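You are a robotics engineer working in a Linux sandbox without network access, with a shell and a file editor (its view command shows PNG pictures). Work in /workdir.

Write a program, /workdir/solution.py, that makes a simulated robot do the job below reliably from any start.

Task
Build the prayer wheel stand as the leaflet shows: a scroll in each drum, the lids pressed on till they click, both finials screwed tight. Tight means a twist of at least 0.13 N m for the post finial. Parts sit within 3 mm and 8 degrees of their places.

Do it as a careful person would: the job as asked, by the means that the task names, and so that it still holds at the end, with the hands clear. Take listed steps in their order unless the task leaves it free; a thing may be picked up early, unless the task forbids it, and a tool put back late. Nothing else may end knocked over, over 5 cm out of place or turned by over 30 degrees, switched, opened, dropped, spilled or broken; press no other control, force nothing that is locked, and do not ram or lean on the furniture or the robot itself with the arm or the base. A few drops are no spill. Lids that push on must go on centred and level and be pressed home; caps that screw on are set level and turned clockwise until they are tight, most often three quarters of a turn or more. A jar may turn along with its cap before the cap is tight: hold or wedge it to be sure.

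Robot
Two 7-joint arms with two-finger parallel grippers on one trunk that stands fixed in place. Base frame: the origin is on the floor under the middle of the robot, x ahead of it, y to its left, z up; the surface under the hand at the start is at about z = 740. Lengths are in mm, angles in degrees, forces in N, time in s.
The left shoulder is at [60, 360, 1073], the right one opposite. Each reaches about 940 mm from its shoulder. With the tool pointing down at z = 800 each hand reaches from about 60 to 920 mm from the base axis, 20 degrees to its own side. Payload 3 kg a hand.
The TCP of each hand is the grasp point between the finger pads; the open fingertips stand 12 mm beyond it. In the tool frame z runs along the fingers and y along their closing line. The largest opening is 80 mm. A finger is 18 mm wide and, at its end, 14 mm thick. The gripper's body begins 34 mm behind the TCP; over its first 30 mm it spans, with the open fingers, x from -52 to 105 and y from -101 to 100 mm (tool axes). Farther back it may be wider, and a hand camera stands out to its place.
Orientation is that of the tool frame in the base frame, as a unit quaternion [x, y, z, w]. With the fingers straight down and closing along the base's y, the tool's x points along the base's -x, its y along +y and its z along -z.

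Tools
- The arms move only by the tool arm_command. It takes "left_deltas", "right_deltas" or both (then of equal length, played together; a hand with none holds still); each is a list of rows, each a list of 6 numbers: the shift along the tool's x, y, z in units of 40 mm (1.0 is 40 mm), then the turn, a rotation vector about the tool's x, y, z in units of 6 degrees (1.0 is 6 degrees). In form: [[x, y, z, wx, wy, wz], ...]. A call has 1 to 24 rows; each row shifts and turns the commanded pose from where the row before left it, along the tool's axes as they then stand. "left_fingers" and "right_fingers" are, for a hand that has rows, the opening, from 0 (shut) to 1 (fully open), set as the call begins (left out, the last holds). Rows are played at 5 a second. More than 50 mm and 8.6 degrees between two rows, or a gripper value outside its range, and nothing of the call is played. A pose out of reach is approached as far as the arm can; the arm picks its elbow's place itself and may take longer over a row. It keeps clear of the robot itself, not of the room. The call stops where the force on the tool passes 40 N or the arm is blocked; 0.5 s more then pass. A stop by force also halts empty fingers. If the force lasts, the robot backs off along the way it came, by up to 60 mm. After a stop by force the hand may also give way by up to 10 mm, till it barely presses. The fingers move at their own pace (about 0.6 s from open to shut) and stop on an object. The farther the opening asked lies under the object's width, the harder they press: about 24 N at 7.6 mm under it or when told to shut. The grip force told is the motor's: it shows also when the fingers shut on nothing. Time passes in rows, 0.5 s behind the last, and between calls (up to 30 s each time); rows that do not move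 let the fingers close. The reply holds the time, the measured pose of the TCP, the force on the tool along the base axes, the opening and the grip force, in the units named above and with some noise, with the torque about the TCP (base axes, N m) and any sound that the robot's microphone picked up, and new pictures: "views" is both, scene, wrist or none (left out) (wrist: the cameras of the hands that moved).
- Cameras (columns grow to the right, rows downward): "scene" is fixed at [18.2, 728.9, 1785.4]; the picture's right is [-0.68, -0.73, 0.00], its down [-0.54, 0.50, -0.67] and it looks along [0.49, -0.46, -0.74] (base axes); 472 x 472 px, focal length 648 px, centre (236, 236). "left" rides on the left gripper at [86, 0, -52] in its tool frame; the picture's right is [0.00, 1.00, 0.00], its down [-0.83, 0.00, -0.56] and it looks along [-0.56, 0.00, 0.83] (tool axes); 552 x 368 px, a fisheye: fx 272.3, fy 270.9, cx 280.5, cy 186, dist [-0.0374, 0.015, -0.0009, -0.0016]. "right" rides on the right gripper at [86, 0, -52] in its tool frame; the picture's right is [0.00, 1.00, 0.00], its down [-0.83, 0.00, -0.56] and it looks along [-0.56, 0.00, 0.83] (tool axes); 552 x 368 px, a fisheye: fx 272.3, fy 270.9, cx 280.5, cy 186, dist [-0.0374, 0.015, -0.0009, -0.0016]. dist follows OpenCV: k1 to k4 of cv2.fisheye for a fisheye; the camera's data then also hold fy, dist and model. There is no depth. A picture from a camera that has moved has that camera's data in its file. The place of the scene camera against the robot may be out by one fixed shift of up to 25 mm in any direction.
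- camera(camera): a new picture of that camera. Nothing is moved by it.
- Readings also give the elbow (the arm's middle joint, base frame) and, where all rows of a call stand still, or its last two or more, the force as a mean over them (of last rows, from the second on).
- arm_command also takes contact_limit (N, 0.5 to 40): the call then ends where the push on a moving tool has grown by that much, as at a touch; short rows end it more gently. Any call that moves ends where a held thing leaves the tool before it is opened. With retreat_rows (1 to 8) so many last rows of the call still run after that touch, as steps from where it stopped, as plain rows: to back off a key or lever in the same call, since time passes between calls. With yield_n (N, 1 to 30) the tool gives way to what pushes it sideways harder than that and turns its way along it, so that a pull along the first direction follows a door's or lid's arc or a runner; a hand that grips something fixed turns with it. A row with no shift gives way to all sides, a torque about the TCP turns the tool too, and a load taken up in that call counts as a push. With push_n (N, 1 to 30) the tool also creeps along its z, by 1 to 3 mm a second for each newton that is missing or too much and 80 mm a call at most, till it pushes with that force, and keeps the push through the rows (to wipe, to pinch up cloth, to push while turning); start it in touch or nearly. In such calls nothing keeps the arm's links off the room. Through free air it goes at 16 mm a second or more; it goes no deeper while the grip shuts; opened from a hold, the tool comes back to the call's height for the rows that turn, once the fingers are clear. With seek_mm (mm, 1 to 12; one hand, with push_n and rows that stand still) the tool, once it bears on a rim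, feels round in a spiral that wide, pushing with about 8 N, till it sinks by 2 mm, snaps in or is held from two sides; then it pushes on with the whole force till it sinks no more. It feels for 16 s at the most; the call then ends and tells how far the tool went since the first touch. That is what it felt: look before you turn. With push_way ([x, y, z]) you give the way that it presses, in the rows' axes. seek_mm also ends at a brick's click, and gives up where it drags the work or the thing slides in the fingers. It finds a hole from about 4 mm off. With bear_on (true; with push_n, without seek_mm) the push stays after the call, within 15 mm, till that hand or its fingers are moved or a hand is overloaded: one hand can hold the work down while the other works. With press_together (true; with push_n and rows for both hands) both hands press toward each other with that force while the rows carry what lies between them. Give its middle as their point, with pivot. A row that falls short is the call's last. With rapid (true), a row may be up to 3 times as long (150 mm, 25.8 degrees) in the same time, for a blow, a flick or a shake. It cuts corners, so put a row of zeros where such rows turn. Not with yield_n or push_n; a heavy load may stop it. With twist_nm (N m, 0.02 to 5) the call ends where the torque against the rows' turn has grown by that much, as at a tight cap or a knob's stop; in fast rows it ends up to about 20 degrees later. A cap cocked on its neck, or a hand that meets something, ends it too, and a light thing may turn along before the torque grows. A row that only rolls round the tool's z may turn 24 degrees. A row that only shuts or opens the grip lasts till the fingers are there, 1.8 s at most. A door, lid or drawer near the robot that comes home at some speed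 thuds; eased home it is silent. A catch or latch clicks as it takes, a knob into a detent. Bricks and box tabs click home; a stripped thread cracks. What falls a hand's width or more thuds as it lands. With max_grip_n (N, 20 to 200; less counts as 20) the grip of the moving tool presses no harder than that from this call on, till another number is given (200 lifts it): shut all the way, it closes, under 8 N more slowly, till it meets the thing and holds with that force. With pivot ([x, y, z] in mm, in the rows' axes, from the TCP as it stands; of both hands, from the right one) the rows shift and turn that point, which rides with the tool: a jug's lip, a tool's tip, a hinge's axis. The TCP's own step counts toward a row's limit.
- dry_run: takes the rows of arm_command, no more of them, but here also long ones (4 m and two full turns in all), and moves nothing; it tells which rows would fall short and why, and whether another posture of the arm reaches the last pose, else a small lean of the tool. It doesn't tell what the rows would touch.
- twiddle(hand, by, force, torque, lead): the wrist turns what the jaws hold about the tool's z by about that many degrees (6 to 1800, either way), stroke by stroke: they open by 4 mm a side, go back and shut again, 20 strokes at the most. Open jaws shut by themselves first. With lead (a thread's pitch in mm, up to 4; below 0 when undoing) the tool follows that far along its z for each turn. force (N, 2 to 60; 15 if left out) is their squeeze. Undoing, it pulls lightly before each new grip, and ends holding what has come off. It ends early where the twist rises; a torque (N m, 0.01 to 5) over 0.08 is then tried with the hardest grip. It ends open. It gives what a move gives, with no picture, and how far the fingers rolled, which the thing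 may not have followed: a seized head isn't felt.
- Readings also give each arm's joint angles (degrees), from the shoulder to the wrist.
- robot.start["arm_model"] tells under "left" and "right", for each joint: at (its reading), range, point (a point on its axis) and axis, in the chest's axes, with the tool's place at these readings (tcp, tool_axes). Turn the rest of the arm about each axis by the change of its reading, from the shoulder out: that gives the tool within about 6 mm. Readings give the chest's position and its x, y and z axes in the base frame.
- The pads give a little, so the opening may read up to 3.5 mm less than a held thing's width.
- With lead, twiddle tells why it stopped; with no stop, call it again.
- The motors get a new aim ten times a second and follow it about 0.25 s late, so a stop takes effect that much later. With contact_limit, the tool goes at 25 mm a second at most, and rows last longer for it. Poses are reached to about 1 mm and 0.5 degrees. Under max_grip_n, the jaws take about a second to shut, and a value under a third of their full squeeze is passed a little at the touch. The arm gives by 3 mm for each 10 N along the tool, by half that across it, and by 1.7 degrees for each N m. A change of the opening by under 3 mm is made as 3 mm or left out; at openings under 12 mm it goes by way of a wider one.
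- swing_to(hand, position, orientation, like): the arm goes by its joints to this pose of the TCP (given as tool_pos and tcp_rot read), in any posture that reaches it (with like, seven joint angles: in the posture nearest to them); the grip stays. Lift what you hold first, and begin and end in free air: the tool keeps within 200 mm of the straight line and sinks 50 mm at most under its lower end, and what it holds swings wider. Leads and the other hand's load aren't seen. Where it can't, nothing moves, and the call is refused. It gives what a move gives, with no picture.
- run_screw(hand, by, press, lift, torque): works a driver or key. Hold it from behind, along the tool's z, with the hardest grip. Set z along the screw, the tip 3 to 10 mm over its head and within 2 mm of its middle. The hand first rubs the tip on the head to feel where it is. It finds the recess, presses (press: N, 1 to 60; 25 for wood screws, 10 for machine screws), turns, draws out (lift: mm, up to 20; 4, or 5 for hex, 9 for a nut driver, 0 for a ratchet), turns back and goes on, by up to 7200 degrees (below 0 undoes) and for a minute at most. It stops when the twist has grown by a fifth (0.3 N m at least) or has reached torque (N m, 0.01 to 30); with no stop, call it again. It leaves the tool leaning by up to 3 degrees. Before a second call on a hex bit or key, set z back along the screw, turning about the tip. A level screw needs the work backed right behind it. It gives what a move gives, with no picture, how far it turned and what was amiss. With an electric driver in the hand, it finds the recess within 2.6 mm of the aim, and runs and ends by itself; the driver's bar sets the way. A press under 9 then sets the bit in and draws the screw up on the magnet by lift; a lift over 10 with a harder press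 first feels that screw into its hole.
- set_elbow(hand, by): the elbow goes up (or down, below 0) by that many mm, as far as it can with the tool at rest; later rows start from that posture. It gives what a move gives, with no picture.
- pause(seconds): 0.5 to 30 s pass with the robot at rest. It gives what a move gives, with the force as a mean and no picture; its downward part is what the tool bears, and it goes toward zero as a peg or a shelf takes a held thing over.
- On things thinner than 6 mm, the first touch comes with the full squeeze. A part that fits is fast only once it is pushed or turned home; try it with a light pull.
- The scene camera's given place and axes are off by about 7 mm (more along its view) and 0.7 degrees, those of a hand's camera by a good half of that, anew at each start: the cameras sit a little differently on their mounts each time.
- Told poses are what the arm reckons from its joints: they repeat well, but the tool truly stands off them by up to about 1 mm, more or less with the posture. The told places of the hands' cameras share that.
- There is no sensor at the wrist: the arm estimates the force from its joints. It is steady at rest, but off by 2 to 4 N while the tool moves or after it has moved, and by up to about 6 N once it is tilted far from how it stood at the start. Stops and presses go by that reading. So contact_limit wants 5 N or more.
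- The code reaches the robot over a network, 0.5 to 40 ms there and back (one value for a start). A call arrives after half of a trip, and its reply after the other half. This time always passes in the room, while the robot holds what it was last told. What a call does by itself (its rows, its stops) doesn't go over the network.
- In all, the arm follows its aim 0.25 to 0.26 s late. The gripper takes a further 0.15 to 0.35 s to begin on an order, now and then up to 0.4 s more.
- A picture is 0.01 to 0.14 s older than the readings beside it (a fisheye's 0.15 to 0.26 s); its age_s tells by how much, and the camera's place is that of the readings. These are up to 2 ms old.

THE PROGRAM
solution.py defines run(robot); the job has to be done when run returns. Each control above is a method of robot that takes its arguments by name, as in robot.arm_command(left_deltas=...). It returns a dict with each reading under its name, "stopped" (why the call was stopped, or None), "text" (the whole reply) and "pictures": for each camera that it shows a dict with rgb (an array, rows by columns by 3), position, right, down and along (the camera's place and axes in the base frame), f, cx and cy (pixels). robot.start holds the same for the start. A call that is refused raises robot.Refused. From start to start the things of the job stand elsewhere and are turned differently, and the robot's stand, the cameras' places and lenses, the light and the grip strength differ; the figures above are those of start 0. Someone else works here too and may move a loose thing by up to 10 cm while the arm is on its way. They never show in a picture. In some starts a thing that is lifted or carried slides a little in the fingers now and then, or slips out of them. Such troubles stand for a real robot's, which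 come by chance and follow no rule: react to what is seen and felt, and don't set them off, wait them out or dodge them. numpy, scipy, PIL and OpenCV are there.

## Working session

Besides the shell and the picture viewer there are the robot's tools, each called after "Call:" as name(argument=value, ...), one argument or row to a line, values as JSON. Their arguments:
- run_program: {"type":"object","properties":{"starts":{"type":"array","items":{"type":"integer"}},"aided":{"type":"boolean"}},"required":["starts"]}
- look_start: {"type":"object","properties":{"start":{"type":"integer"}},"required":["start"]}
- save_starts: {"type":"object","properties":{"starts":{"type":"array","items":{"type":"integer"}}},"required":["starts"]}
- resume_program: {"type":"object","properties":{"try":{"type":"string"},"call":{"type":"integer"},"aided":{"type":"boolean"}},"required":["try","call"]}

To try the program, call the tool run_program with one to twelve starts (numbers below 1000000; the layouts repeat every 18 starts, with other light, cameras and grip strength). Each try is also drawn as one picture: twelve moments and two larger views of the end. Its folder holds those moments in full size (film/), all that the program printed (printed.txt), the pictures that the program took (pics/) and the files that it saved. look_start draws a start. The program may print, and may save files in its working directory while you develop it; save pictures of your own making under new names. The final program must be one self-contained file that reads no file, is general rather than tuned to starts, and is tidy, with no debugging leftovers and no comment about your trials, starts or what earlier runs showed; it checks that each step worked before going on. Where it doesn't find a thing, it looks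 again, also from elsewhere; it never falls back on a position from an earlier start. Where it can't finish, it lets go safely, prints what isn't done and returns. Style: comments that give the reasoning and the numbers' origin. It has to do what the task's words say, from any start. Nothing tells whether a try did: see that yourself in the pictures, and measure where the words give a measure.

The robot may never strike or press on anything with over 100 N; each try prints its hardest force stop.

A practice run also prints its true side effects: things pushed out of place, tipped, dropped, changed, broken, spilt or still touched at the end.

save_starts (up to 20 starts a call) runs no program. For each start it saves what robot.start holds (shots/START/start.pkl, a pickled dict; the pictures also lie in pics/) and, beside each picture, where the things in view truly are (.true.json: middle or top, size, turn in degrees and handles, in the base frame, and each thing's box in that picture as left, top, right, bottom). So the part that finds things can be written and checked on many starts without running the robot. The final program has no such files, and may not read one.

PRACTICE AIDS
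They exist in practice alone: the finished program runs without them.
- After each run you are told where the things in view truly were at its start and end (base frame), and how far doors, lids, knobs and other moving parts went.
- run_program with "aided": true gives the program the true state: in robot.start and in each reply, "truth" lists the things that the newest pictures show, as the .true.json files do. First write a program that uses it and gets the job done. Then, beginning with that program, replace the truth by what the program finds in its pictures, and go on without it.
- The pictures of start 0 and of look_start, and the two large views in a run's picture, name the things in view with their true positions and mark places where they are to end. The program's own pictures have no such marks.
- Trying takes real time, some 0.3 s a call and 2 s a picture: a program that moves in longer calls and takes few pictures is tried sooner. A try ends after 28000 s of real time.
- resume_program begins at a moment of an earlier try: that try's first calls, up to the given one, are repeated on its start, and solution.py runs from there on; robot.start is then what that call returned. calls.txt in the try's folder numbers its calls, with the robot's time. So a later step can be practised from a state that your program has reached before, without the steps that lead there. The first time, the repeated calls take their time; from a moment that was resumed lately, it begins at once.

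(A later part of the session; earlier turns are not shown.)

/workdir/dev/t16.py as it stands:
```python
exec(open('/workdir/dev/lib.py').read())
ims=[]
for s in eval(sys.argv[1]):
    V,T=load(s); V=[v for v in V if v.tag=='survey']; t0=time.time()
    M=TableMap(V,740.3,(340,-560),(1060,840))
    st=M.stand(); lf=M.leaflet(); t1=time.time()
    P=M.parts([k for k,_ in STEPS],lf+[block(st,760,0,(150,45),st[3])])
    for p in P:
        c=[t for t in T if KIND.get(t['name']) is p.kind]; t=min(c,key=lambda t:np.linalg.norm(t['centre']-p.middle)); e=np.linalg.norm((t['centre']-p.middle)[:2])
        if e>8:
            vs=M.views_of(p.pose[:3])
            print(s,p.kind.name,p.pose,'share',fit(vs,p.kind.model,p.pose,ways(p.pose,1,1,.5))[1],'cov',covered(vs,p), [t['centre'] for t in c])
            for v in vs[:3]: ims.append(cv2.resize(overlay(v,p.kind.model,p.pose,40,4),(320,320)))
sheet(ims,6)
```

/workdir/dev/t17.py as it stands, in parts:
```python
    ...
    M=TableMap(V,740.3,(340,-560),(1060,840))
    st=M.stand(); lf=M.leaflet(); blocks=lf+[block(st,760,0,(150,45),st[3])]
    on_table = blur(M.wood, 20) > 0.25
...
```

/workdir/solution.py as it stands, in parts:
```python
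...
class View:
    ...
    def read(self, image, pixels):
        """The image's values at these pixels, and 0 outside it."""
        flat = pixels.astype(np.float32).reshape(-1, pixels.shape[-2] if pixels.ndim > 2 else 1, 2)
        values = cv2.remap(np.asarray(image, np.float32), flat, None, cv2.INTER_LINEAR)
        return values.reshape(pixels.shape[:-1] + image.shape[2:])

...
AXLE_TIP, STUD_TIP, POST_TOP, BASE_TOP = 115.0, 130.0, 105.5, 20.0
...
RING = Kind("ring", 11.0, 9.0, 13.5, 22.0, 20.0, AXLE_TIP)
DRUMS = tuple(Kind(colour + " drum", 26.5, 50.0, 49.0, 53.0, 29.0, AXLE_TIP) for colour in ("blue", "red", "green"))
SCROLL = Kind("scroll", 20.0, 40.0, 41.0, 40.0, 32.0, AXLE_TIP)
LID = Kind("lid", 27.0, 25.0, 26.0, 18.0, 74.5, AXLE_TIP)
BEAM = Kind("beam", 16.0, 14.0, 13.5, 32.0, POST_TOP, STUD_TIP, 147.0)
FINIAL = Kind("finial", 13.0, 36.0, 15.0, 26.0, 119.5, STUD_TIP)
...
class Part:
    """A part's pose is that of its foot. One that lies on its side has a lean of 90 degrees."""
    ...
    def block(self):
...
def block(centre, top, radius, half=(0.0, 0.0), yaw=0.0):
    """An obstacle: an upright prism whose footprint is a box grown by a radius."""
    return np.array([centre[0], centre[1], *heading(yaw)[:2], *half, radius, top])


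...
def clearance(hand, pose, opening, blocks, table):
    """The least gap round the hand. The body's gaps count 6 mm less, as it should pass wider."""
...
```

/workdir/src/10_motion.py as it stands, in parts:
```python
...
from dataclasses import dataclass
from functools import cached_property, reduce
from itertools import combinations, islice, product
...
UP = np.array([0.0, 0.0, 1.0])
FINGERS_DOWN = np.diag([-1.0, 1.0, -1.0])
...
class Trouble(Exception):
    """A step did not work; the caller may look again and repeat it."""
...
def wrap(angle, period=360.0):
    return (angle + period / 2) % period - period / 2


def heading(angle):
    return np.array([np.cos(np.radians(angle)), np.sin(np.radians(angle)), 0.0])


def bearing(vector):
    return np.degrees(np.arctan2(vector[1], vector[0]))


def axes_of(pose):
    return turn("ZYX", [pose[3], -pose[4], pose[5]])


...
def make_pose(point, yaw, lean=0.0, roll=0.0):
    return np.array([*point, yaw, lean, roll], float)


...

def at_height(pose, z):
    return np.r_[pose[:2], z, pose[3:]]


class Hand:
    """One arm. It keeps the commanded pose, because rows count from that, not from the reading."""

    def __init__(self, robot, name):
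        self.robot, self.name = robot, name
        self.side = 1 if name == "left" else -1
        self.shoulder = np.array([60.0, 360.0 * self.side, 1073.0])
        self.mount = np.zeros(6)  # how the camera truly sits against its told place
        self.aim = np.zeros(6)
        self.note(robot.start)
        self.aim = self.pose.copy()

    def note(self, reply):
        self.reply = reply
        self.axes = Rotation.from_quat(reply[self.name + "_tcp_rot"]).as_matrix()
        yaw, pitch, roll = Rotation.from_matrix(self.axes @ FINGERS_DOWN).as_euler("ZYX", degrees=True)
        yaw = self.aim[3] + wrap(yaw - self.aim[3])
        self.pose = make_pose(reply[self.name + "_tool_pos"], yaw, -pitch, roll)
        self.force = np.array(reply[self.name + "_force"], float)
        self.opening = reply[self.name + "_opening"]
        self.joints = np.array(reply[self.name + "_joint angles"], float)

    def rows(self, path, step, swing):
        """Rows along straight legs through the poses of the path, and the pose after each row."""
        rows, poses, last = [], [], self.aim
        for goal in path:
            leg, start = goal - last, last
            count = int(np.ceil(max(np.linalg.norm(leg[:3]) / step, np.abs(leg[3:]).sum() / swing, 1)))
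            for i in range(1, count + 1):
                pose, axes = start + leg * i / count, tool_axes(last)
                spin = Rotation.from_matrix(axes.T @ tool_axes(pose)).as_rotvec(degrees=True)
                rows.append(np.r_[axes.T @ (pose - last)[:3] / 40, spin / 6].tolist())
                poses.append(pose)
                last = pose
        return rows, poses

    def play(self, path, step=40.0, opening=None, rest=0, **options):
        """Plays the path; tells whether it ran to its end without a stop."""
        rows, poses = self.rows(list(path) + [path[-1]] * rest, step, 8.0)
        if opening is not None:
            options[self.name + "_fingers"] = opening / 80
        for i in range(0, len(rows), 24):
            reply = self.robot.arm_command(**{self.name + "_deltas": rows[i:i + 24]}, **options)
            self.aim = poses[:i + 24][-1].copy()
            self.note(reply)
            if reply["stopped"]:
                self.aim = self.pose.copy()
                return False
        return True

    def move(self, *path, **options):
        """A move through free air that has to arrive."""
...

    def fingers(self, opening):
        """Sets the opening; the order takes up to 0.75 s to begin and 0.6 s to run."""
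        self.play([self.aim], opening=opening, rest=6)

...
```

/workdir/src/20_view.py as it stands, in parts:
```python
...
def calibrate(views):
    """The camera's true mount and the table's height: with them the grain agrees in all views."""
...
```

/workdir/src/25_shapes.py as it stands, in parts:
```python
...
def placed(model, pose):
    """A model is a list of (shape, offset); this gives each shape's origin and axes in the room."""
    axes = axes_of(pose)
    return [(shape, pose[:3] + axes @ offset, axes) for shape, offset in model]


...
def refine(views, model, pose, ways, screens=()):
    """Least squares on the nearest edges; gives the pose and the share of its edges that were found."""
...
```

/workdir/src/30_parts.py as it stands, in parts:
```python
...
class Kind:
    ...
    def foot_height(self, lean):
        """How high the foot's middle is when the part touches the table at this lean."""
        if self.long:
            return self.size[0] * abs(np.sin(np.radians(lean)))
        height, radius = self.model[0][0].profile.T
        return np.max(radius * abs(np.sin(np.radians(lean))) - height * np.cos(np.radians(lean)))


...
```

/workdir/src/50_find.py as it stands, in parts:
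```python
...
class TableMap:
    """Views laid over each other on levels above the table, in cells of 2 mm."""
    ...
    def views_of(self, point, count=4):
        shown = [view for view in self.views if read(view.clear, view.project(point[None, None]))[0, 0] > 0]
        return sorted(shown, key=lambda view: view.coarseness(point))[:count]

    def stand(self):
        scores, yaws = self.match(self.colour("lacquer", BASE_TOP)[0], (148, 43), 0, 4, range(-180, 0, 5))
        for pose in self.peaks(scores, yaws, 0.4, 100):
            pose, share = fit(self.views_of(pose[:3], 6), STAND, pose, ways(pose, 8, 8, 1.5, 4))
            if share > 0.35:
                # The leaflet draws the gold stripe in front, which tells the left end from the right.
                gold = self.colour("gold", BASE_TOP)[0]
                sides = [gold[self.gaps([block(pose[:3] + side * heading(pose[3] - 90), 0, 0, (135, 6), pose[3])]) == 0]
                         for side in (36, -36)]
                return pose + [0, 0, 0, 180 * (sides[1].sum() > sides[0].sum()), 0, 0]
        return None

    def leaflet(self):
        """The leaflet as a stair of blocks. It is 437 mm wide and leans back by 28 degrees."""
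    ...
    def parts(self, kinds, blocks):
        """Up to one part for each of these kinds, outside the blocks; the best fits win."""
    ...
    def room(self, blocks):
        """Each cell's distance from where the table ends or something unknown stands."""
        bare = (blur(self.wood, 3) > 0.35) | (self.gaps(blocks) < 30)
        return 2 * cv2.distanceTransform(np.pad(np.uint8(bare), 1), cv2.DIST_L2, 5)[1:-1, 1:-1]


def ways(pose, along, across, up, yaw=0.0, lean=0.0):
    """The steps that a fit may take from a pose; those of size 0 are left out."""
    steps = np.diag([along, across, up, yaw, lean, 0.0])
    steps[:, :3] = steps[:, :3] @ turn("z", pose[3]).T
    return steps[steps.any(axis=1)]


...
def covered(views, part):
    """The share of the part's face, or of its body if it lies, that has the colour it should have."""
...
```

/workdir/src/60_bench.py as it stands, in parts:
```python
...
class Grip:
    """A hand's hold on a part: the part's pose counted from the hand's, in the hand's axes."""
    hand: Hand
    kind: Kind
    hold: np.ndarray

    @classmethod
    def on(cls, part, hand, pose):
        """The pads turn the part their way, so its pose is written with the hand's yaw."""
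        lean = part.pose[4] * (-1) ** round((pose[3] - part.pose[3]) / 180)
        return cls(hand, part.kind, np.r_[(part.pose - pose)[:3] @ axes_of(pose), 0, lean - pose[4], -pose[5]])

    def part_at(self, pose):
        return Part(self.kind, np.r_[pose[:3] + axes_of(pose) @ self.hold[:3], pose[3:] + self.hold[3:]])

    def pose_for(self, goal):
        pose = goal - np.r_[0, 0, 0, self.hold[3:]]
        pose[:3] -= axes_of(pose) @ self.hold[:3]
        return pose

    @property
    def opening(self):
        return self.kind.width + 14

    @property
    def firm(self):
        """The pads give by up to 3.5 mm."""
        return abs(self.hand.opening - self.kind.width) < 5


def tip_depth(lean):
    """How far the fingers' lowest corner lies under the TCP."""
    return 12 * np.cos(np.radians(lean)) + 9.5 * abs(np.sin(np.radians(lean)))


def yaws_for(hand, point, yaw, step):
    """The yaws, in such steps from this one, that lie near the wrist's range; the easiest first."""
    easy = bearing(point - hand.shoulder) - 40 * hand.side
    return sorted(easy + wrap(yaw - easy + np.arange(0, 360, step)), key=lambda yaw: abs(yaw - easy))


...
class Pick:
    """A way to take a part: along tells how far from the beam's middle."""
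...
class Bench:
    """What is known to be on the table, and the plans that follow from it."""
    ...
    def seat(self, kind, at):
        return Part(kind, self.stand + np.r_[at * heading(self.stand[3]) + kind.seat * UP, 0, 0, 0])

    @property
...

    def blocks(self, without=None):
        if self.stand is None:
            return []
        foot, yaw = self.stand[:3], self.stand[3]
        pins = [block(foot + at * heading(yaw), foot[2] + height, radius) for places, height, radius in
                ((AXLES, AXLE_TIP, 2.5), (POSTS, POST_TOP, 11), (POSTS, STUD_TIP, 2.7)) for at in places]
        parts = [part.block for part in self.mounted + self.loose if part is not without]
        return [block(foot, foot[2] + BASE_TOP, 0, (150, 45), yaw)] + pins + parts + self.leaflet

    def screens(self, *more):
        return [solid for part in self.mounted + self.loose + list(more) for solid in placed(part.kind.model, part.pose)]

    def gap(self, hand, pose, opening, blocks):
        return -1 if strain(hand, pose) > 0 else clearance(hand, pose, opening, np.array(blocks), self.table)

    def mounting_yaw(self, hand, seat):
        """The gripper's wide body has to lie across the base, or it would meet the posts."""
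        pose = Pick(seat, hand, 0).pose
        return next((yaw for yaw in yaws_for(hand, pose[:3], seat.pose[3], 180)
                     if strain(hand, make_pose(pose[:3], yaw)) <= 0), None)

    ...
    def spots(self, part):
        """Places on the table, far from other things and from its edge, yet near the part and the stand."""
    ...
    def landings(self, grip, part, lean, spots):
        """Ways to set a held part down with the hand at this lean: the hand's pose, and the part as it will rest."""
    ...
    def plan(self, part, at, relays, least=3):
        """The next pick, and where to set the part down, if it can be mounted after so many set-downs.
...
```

```bash
cd /workdir; python3 - <<'E'
s=open('src/10_motion.py').read()
old=s[s.index("    def note(self, reply):"):s.index("    def rows(")]
new='''    def note(self, reply):
        self.reply = reply
        point, self.joints = np.array(reply[self.name + "_tool_pos"]), np.array(reply[self.name + "_joint angles"])
        axes = Rotation.from_quat(reply[self.name + "_tcp_rot"]).as_matrix()
        yaw, pitch, roll = Rotation.from_matrix(axes @ FINGERS_DOWN).as_euler("ZYX", degrees=True)
        wound = bearing(point - self.shoulder) + self.side * self.joints[6]  # tells whole turns apart
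        self.pose = make_pose(point, wound + wrap(yaw - wound), -pitch, roll)
        self.opening = reply[self.name + "_opening"]

    def follow(self, reply):
        """For calls in which the robot finds its own way: the next rows count from where it ended."""
        self.note(reply)
        self.aim = self.pose.copy()

'''
s=s.replace(old,new)
s=s.replace('''        self.aim = np.zeros(6)
        self.note(robot.start)
        self.aim = self.pose.copy()
''','''        self.follow(robot.start)
''')
s=s.replace('''            if reply["stopped"]:
                self.aim = self.pose.copy()
                return False
''','''            if reply["stopped"]:
                self.follow(reply)
                return False
''')
s=s.replace('''    def fingers(self, opening):''','''    def lower(self, goal):
        """A slow move that ends at a touch; 7 N is just over the error of the force reading."""
        return self.play([goal], step=5, contact_limit=7)

    def push(self, force, **options):
        """Pushes along the fingers; tells what was heard."""
        self.play([self.aim], rest=5, push_n=force, **options)
        self.follow(self.reply)
        return self.reply.get("heard")

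    def fingers(self, opening):''')
s=s.replace('''def at_height(pose, z):
    return np.r_[pose[:2], z, pose[3:]]
''','''def at_height(pose, z):
    return np.r_[pose[:2], z, pose[3:]]


def shifted(pose, shift):
    return np.r_[pose[:3] + shift, pose[3:]]
''')
open('src/10_motion.py','w').write(s)
s=open('src/50_find.py').read()
s=s.replace("    def stand(self):","    def stand(self, model):").replace("fit(self.views_of(pose[:3], 6), STAND, pose","fit(self.views_of(pose[:3], 6), model, pose")
open('src/50_find.py','w').write(s)
s=open('src/60_bench.py').read()
s=s.replace('''        return Part(kind, self.stand + np.r_[at * heading(self.stand[3]) + kind.seat * UP, 0, 0, 0])
''','''        return Part(kind, shifted(self.stand, at * heading(self.stand[3]) + kind.seat * UP))
''')
s=s.replace('''    def blocks(self, without=None):
        if self.stand is None:
            return []
''','''    @property
    def model(self):
        """The stand as far as it is built."""
        return STAND + [(shape, offset + [at, 0, kind.seat]) for kind, at in STEPS[:self.done] for shape, offset in kind.model]

    def blocks(self, without=None):
        if self.stand is None:
            return [block((600, 0), self.table + 50, 2000)]
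''')
s=s.replace('''    def screens(self, *more):
        return [solid for part in self.mounted + self.loose + list(more) for solid in placed(part.kind.model, part.pose)]
''','''    def screens(self, without=None):
        """The solids that may hide a part."""
        return placed(self.model, self.stand) + solids(part for part in self.loose if part is not without)
''')
s=s.replace('''def tip_depth(lean):''','''def solids(parts):
    return [solid for part in parts for solid in placed(part.kind.model, part.pose)]


def tip_depth(lean):''')
open('src/60_bench.py','w').write(s)
E
sed -i 's/M.stand()/M.stand(STAND)/' dev/t15.py dev/t16.py dev/t17.py
cat > src/70_job.py <<'E'


# ---------------------------------------------------------------- the job

# Where the hands look from, as (x, y, z, yaw, lean). These views cover what the arms can reach, differ
# in height and slant as the calibration needs, and keep over the posts and before the leaflet.
SURVEY = {"right": [(590, -130, 990, 0, 0), (700, -100, 960, 90, 0), (700, -330, 930, 90, 0), (620, -330, 900, 45, -30),
                    (600, -200, 970, 0, 0), (600, -380, 950, 0, 0), (600, -280, 890, 0, 25), (620, -200, 930, -75, 0),
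                    (600, -280, 890, 0, -30)],
          "left": [(590, 130, 990, 0, 0), (700, 300, 960, -90, 0), (720, 540, 930, -90, 0), (640, 560, 900, -45, -30),
                   (600, 400, 970, 0, 0), (600, 600, 950, 0, 0), (600, 480, 890, 0, 25), (620, 420, 930, 75, 0),
                   (600, 480, 890, 0, -30)]}
WORKSPACE = (340, -560), (1060, 840)


class Job:
    def __init__(self, robot):
        self.robot = robot
        self.hands = [Hand(robot, name) for name in ("left", "right")]
        self.bench = Bench(self.hands)
        self.grip, self.surveys = None, 0

    # Moving

    def go(self, hand, goal, opening=None):
        """Each leg is a call of its own, so that no corner is cut."""
        route = self.bench.route(hand, goal, max(hand.opening, opening or 0), self.grip)
        for pose, step, fingers in zip(route, (25, 40, 20), (None, opening, None)):
            if np.abs(pose - hand.aim).max() > 1 or fingers:
                hand.move(pose, step=step, opening=fingers)
            if self.grip and self.grip.hand is hand and not self.grip.firm:
                raise Trouble(f"the {self.grip.kind.name} has slipped out")

    def park(self, hand):
        goal = make_pose((420, 620 * hand.side, 1020), 0)
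        if np.abs(hand.aim - goal).max() > 10:
            self.go(hand, goal)

    def travel(self, hand, goal, opening=None):
        """The arms work one at a time; the other waits at its side."""
        self.park(self.hands[hand is self.hands[0]])
        self.go(hand, goal, opening)

    # Looking

    def view_from(self, hand, pose):
        """A picture from this pose, or from as much nearer to the shoulder as reach and clearance ask."""
        poses = (shifted(pose, share * (hand.shoulder - pose[:3])) for share in np.arange(0, 0.6, 0.02))
        blocks = self.bench.blocks()
        self.travel(hand, next((pose for pose in poses if self.bench.gap(hand, pose, 80, blocks) > 12), hand.aim), 80)
        return hand.look()

    def survey(self):
        """Finds everything anew. Each survey looks from other places than the one before."""
        bench, views, tables = self.bench, [], []
        shift = min(self.surveys, 1) * 45 * heading(137.5 * self.surveys)
        self.surveys += 1
        for hand in reversed(self.hands):
            own = [self.view_from(hand, shifted(make_pose(spot[:3], *spot[3:]), shift)) for spot in SURVEY[hand.name]]
            if bench.stand is None:
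                hand.mount, table = calibrate(own)
                tables.append(table)
            views += own
        bench.table = np.mean(tables or bench.table)
        bench.map = TableMap(views, bench.table, *WORKSPACE)
        stand = bench.map.stand(bench.model)
        if stand is None:
            raise Trouble("the base is not seen")
        bench.stand, bench.leaflet, bench.loose = stand, bench.map.leaflet() or bench.leaflet, []
        bench.loose = bench.map.parts(bench.missing, bench.blocks())
        bench.room = bench.map.room([one for one in bench.blocks() if one[5] < 200])

    def search(self, hand, point):
        """Looks round a place for parts that are not where they were, and all over the table if need be."""
        bench, easy = self.bench, yaws_for(hand, point, 0, 1)[0]
        yaws = sorted(easy + np.array([-110, 0, 110]), reverse=hand.aim[3] > easy)
        views = [self.view_from(hand, make_pose(at_height(point, bench.table + 140), yaw)) for yaw in yaws]
        bench.loose += TableMap(views, bench.table, point - 180, point + 180).parts(bench.missing, bench.blocks())
        if bench.missing:
            self.survey()

    def locate_stand(self, views):
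        """The base is loose and slides at 3 N, so it is measured anew whenever it matters."""
        bench = self.bench
        held = [self.grip.part_at(view.pose) for view in views if self.grip]
        for span in (4, 20):
            pose, share = fit(views, STAND, bench.stand, ways(bench.stand, span, span, 1, span / 3),
                              solids(bench.mounted + bench.loose + held))
            if share > 0.5:
                bench.stand = pose
                return
        raise Trouble("the base is not where it was")

    def watch_grip(self, view):
        """A part may slide down or swing between the pads; one picture tells that, but not much finer."""
        grip = self.grip
        part = grip.part_at(view.pose)
        swing = grip.part_at(view.pose + [0, 0, 0, 0, 3, 0]).pose - part.pose
        pose, share = fit([view], grip.kind.model, part.pose, np.vstack([ways(part.pose, 0, 0.5, 12), swing]))
        change = pose - part.pose
        if share > 0.45 and (abs(change[2]) > 1.5 or abs(change[4]) > (0.5 if grip.kind.long else 3)):
            grip.hold += np.r_[change[:3] @ axes_of(view.pose), change[3:]]

    def seated(self, hand, kind, at):
        """Whether the part is seen in its place, from above or from a second side."""
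        bench = self.bench
        for aside in (0, -60):
            seat = bench.seat(kind, at)
            yaw = bench.mounting_yaw(hand, seat)
            point = at_height(seat.pose[:3], bench.table + max(STUD_TIP, kind.seat + kind.size[2]) + 30)
            view = self.view_from(hand, make_pose(point + aside * heading(bench.stand[3] + 90), yaw))
            self.locate_stand([view])
            seat = bench.seat(kind, at)
            part = measure([view], seat, 2, bench.screens())
            if part and np.linalg.norm((part.pose - seat.pose)[:3]) < 3:
                return True
        return False

    # Handling

    def take(self, pick):
        """Takes the part; False if it was not there, and the plan has to be made anew."""
        bench, hand, part = self.bench, pick.hand, pick.part
        self.travel(hand, shifted(pick.pose, 50 * UP), pick.grip.opening)
        views = [hand.look()]
        if seen := measure(views, part, 8, bench.screens(part)):
            part.pose = seen.pose
            if bench.gap(hand, pick.pose, pick.grip.opening, bench.blocks(part)) < 1.5:
                return False
            hand.move(shifted(pick.pose, 45 * UP))
            hand.lower(pick.pose)
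            if hand.pose[2] < pick.pose[2] + 3:
                hand.fingers(0)
        bench.loose.remove(part)
        if not (seen and pick.grip.firm):
            hand.fingers(pick.grip.opening)
            self.search(hand, part.middle)
            return False
        self.grip = Grip.on(part, hand, hand.pose)
        self.grip.hold[1] = 0  # the pads have centred it
        self.first_view = views[0]
        return True

    def gauge_grip(self):
        """How the part sits in the hand, while the table still gives its height."""
        grip = self.grip
        view, pose = grip.hand.look(), grip.part_at(grip.hand.pose).pose
        pose = refine([self.first_view, view], grip.kind.model, pose, ways(pose, 2, 1, 0.7, grip.kind.long))[0]
        pose = refine([view], grip.kind.model, pose, ways(pose, 1, 1, 0, grip.kind.long))[0]
        grip.hold = np.r_[(pose - view.pose)[:3] @ axes_of(view.pose), (pose - view.pose)[3:]]

    def let_go(self):
        grip, self.grip = self.grip, None
        grip.hand.fingers(grip.opening - 4)

    def set_down(self, pose):
        grip, table = self.grip, self.bench.table
        self.travel(grip.hand, shifted(pose, 25 * UP))
        grip.hand.lower(pose)
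        part = grip.part_at(grip.hand.pose)
        lean = part.pose[4] * part.lying
        self.let_go()
        self.bench.loose.append(Part(grip.kind, make_pose(at_height(part.pose[:3], table + grip.kind.foot_height(lean)),
                                                          part.pose[3], lean)))

    def fetch(self, kind, at):
        """Ends with a part of this kind held from straight above, by a hand that reaches its place."""
        bench = self.bench
        for _ in range(14):
            plans = (bench.plan(part, at, relays) for relays in range(3) for part in bench.loose if part.kind is kind)
            pick, landing = next(filter(None, plans), (None, None))
            if pick is None:
                break
            if self.take(pick):
                if landing is None:
                    return self.gauge_grip()
                self.set_down(landing)
        raise Trouble(f"no {kind.name} can be taken")

    def thread(self, at):
        """Lowers the held part over its pin, as far as its seat or the gripper allows."""
        bench, grip = self.bench, self.grip
        hand, kind = grip.hand, grip.kind
        yaw = bench.mounting_yaw(hand, bench.seat(kind, at))

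        def over(height):
            seat = bench.seat(kind, at).pose
            return grip.pose_for(make_pose(seat[:3] + (height - kind.seat) * UP, yaw + wrap(seat[3] - yaw, 180)))

        def level():
            return grip.part_at(hand.pose).pose[2] - bench.stand[2]

        for _ in range(3):
            # From straight above the pins hide each other, and the beam hides the base.
            aside = -60 * heading(bench.stand[3] + 90) - 80 * kind.long * heading(yaw)
            self.travel(hand, shifted(over(kind.pin + 30), aside))
            views = [hand.look()]
            self.watch_grip(views[0])
            self.locate_stand(views)
            self.travel(hand, over(kind.pin + 26))
            hand.lower(over(kind.pin + 6))
            views.append(hand.look())
            self.watch_grip(views[1])
            self.locate_stand(views)
            hand.move(over(kind.pin + 4))
            blocks = bench.blocks()
            lowest = next(height for height in np.arange(kind.seat, kind.pin + 4)
                          if clearance(hand, over(height), grip.opening, np.array(blocks), bench.table) > 0.5)
            hand.lower(over(lowest - 1))
            home = lowest + (7.5 if kind is FINIAL else 3.5)  # a finial stays up on its thread, by 6 mm
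            if level() > max(home, kind.pin - 4):
                hand.push(6, seek_mm=4)
                hand.lower(at_height(hand.aim, min(hand.aim[2], over(lowest - 1)[2])))
            if not grip.firm:
                break
            if level() < home:
                return
        raise Trouble(f"the {kind.name} does not go over its pin")

    def press_lid(self, hand):
        """Lids take up to about 25 N. One that was home already bears the last push without a sound."""
        for force in (12, 18, 24, 30, 35):
            if hand.push(force):
                return

    def screw_finial(self, hand):
        """The thread has a pitch of 1 mm and takes six turns. The wrist's reading runs about 0.04 N m
        ahead of the twist that stays in the thread, so the last stroke asks for well over 0.13."""
        for torque, strokes in ((0.17, (1080,) * 4), (0.22, (40,))):
            for by in strokes:
                hand.follow(self.robot.twiddle(hand=hand.name, by=by, force=20, torque=torque, lead=1.0))
                if hand.reply["stopped"]:
                    break
            if torque < 0.2 and "twist" not in (hand.reply["stopped"] or ""):
                raise Trouble("the finial does not get tight")

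    def grip_in_place(self, hand, kind, at):
        seat = self.bench.seat(kind, at)
        pick = Pick(seat, hand, self.bench.mounting_yaw(hand, seat))
        self.travel(hand, shifted(pick.pose, 50 * UP), pick.grip.opening)
        hand.lower(pick.pose)
        hand.fingers(0)
        self.grip = pick.grip
        if not self.grip.firm:
            raise Trouble(f"the {kind.name} is not between the fingers")

    def put_away(self):
        """Sets down what is held, on a free spot of the table."""
        if grip := self.grip:
            if grip.firm:
                part = grip.part_at(grip.hand.pose)
                for pose, _ in self.bench.landings(grip, part, grip.hand.aim[4], self.bench.spots(part)):
                    return self.set_down(pose)
            self.let_go()

    def do_step(self, kind, at, again):
        bench = self.bench
        if again or bench.stand is None:
            self.put_away()
            self.survey()
        hand = next((hand for hand in self.hands if bench.mounting_yaw(hand, bench.seat(kind, at)) is not None), None)
        if hand is None:
            raise Trouble("the base is out of reach")
        if again and kind in bench.missing and self.seated(hand, kind, at):
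            if kind not in (LID, FINIAL):
                return
            self.grip_in_place(hand, kind, at)
        else:
            self.fetch(kind, at)
            self.thread(at)
        hand = self.grip.hand
        if kind is LID:
            self.press_lid(hand)
        if kind is FINIAL:
            self.screw_finial(hand)
        self.let_go()
        if not self.seated(hand, kind, at):
            raise Trouble(f"the {kind.name} is not seen in its place")

    def build(self):
        bench, failures = self.bench, 0
        while bench.done < len(STEPS) and failures < 5:
            kind, at = STEPS[bench.done]
            try:
                self.do_step(kind, at, failures > 0)
            except (Trouble, self.robot.Refused) as trouble:
                failures += 1
                print(f"Trouble with the {kind.name}: {trouble}.")
            else:
                bench.done, failures = bench.done + 1, 0
                print(f"Mounted the {kind.name}.")

    def finish(self):
        for action in (self.put_away, *(partial(self.park, hand) for hand in self.hands)):
            try:
                action()
            except (Trouble, self.robot.Refused) as trouble:
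                print(f"While clearing the hands: {trouble}.")
        rest = [kind.name for kind, _ in STEPS[self.bench.done:]]
        print("Not mounted: " + ", ".join(rest) + "." if rest else "The stand is built.")
E
cat > src/90_main.py <<'E'


def run(robot):
    job = Job(robot)
    try:
        job.build()
    finally:
        job.finish()
E
sed -i 's/^from functools import cached_property, reduce/from functools import cached_property, partial, reduce/' src/10_motion.py
cat > dev/wrap.py <<'E'


# ======== dev wrapper
import pickle,time,traceback
np.set_printoptions(suppress=True,linewidth=200,precision=1)
LOG=[]; CALLS=[0]; TAG=['']
KIND={'shell bearing ring':RING,'blue prayer drum':DRUMS[0],'red prayer drum':DRUMS[1],'green prayer drum':DRUMS[2],'mantra scroll':SCROLL,'drum lid':LID,'top beam':BEAM,'post finial':FINIAL}
def F(a,n=1): return '['+' '.join(f'{x:.{n}f}' for x in a)+']'
def P(*a): print(f'#{CALLS[0]:<4d}',*a)
class Proxy:
    def __init__(s,r): s.r=r; s.start=r.start; s.Refused=r.Refused
    def __getattr__(s,n):
        f=getattr(s.r,n)
        def g(**k):
            CALLS[0]+=1; r=f(**k); h='left' if 'left_deltas' in k or k.get('hand')=='left' else 'right'
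            if r['stopped'] or r.get('heard') or 'push_n' in k or n=='twiddle':
                P('   ',n,{a:b for a,b in k.items() if 'deltas' not in a},F(r[h+'_tool_pos']),'F',F(r[h+'_force']),'op',r[h+'_opening'],{a:str(b)[:110] for a,b in r.items() if b and not a.startswith(('left','right','chest')) and a not in('pictures','text','truth','time') and 'stopped in' not in a})
            return r
        return g
_look=Hand.look
def look(s):
    v=_look(s); p=dict(v.picture); p['rgb']=cv2.imencode('.webp',np.asarray(p['rgb'],np.uint8),[cv2.IMWRITE_WEBP_QUALITY,97])[1]
    v.idx=len(LOG); v.truth=s.reply.get('truth',[]); j=JOB[0]
    LOG.append(dict(call=CALLS[0],tag=TAG[0],hand=s.name,pic=p,pose=v.pose,opening=v.opening,truth=v.truth,mount=s.mount,done=j.bench.done,stand=j.bench.stand,hold=j.grip and j.grip.hold.copy(),loose=[(q.kind.name,q.pose.copy()) for q in j.bench.loose])); return v
Hand.look=look
def terr(view,part):
    c=[np.array(t['centre'])-part.middle for t in getattr(view,'truth',[]) if KIND.get(t['name']) is part.kind]
    return 'true-est '+F(min(c,key=np.linalg.norm)) if c else ''
def traced(name,before=None,after=None):
    f=getattr(Job,name)
    def g(s,*a,**k):
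        old=TAG[0]; TAG[0]=name; b=before(s,*a) if before else None
        try: r=f(s,*a,**k)
        finally: TAG[0]=old
        if after: after(s,r,b,*a)
        return r
    setattr(Job,name,g)
traced('survey',None,lambda s,r,b:P('survey: table',round(s.bench.table,2),'stand',F(s.bench.stand[:4]),'leaf',F(s.bench.leaflet[0][:4]) if s.bench.leaflet else None,'missing',[k.name for k in s.bench.missing],'mounts',[F(h.mount,2) for h in s.hands]))
traced('search',lambda s,h,p:P('SEARCH',F(p)),lambda s,r,b,h,p:P('  near:',[(q.kind.name,F(q.pose,0)) for q in s.bench.loose if np.linalg.norm(q.middle-p)<200],'missing',[k.name for k in s.bench.missing]))
traced('take',lambda s,k:P('take',k.part.kind.name,F(k.part.pose[:5]),k.hand.name,F(k.pose[3:5],0),k.along or '','t',round(k.hand.reply['time'])),lambda s,r,b,k:P('  taken' if r else '  NOT TAKEN','op',k.hand.opening,'miss',F((k.hand.pose-k.pose)[:4]),'j',F(k.hand.joints,0)))
traced('set_down',None,lambda s,r,b,p:P('  set down',F(p),'as',F(s.bench.loose[-1].pose[:5])))
traced('gauge_grip',lambda s:s.grip.hold.copy(),lambda s,r,b:P('  hold',F(s.grip.hold),'change',F(s.grip.hold-b)))
traced('watch_grip',lambda s,v:s.grip.hold.copy(),lambda s,r,b,v:P('  held',terr(v,s.grip.part_at(v.pose)),'SLID '+F(s.grip.hold-b) if np.any(s.grip.hold!=b) else ''))
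traced('locate_stand',lambda s,v:s.bench.stand.copy(),lambda s,r,b,v:P('  stand',F(s.bench.stand[:4],2),'change',F((s.bench.stand-b)[:4]),[t['centre'] for t in v[-1].truth if 'base' in t['name']] or ''))
traced('thread',None,lambda s,r,b,at:P('  threaded: off seat',F((s.grip.part_at(s.grip.hand.pose).pose-s.bench.seat(s.grip.kind,at).pose)[:4]),'F',s.grip.hand.reply[s.grip.hand.name+'_force']))
traced('seated',None,lambda s,r,b,h,k,at:P('  seated' if r else '  NOT SEATED'))
_fit=fit; LAST=[0]
def fit(*a,**k):
    r=_fit(*a,**k); LAST[0]=r
    if TAG[0] in('locate_stand','watch_grip'): print(f'         ({TAG[0]} share {r[1]:.2f} d{F((r[0]-a[2])[:5])} pic {a[0][-1].idx})')
    return r
_measure=measure
def measure(views,part,span,screens=()):
    r=_measure(views,part,span,screens)
    if TAG[0] in('take','seated'):
        q=Part(part.kind,LAST[0][0]); P('  measure pic',views[0].idx,'ok' if r else 'NONE',f'share {LAST[0][1]:.2f} cov {covered(views,q):.2f}','d',F((q.pose-part.pose)[:4]),terr(views[0],q))
    return r
JOB=[None]
def dump():
    j=JOB[0]; pickle.dump(dict(log=LOG,mounts={h.name:h.mount for h in j.hands},table=j.bench.table),open('log2.pkl','wb'))
def run(robot):
    job=JOB[0]=Job(Proxy(robot)); t0=time.time()
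    try:
        if MODE=='survey': job.survey()
        else:
            try: job.build()
            finally: job.finish()
    finally:
        dump(); P('real',round(time.time()-t0),'s; pics',len(LOG))
E
cat > build.sh <<'E'
#!/bin/bash
# ./build.sh            final program;  ./build.sh full|survey   with the dev wrapper
cd /workdir; cat src/*.py > solution.py
if [ -n "$1" ]; then cat dev/wrap.py >> solution.py; echo "MODE='$1'" >> solution.py; fi
python3 -c "exec(open('solution.py').read())" && wc -l solution.py
E
chmod +x build.sh; ./build.sh survey; python3 -m pyflakes solution.py 2>/dev/null | head
```

```text
1346 solution.py
```

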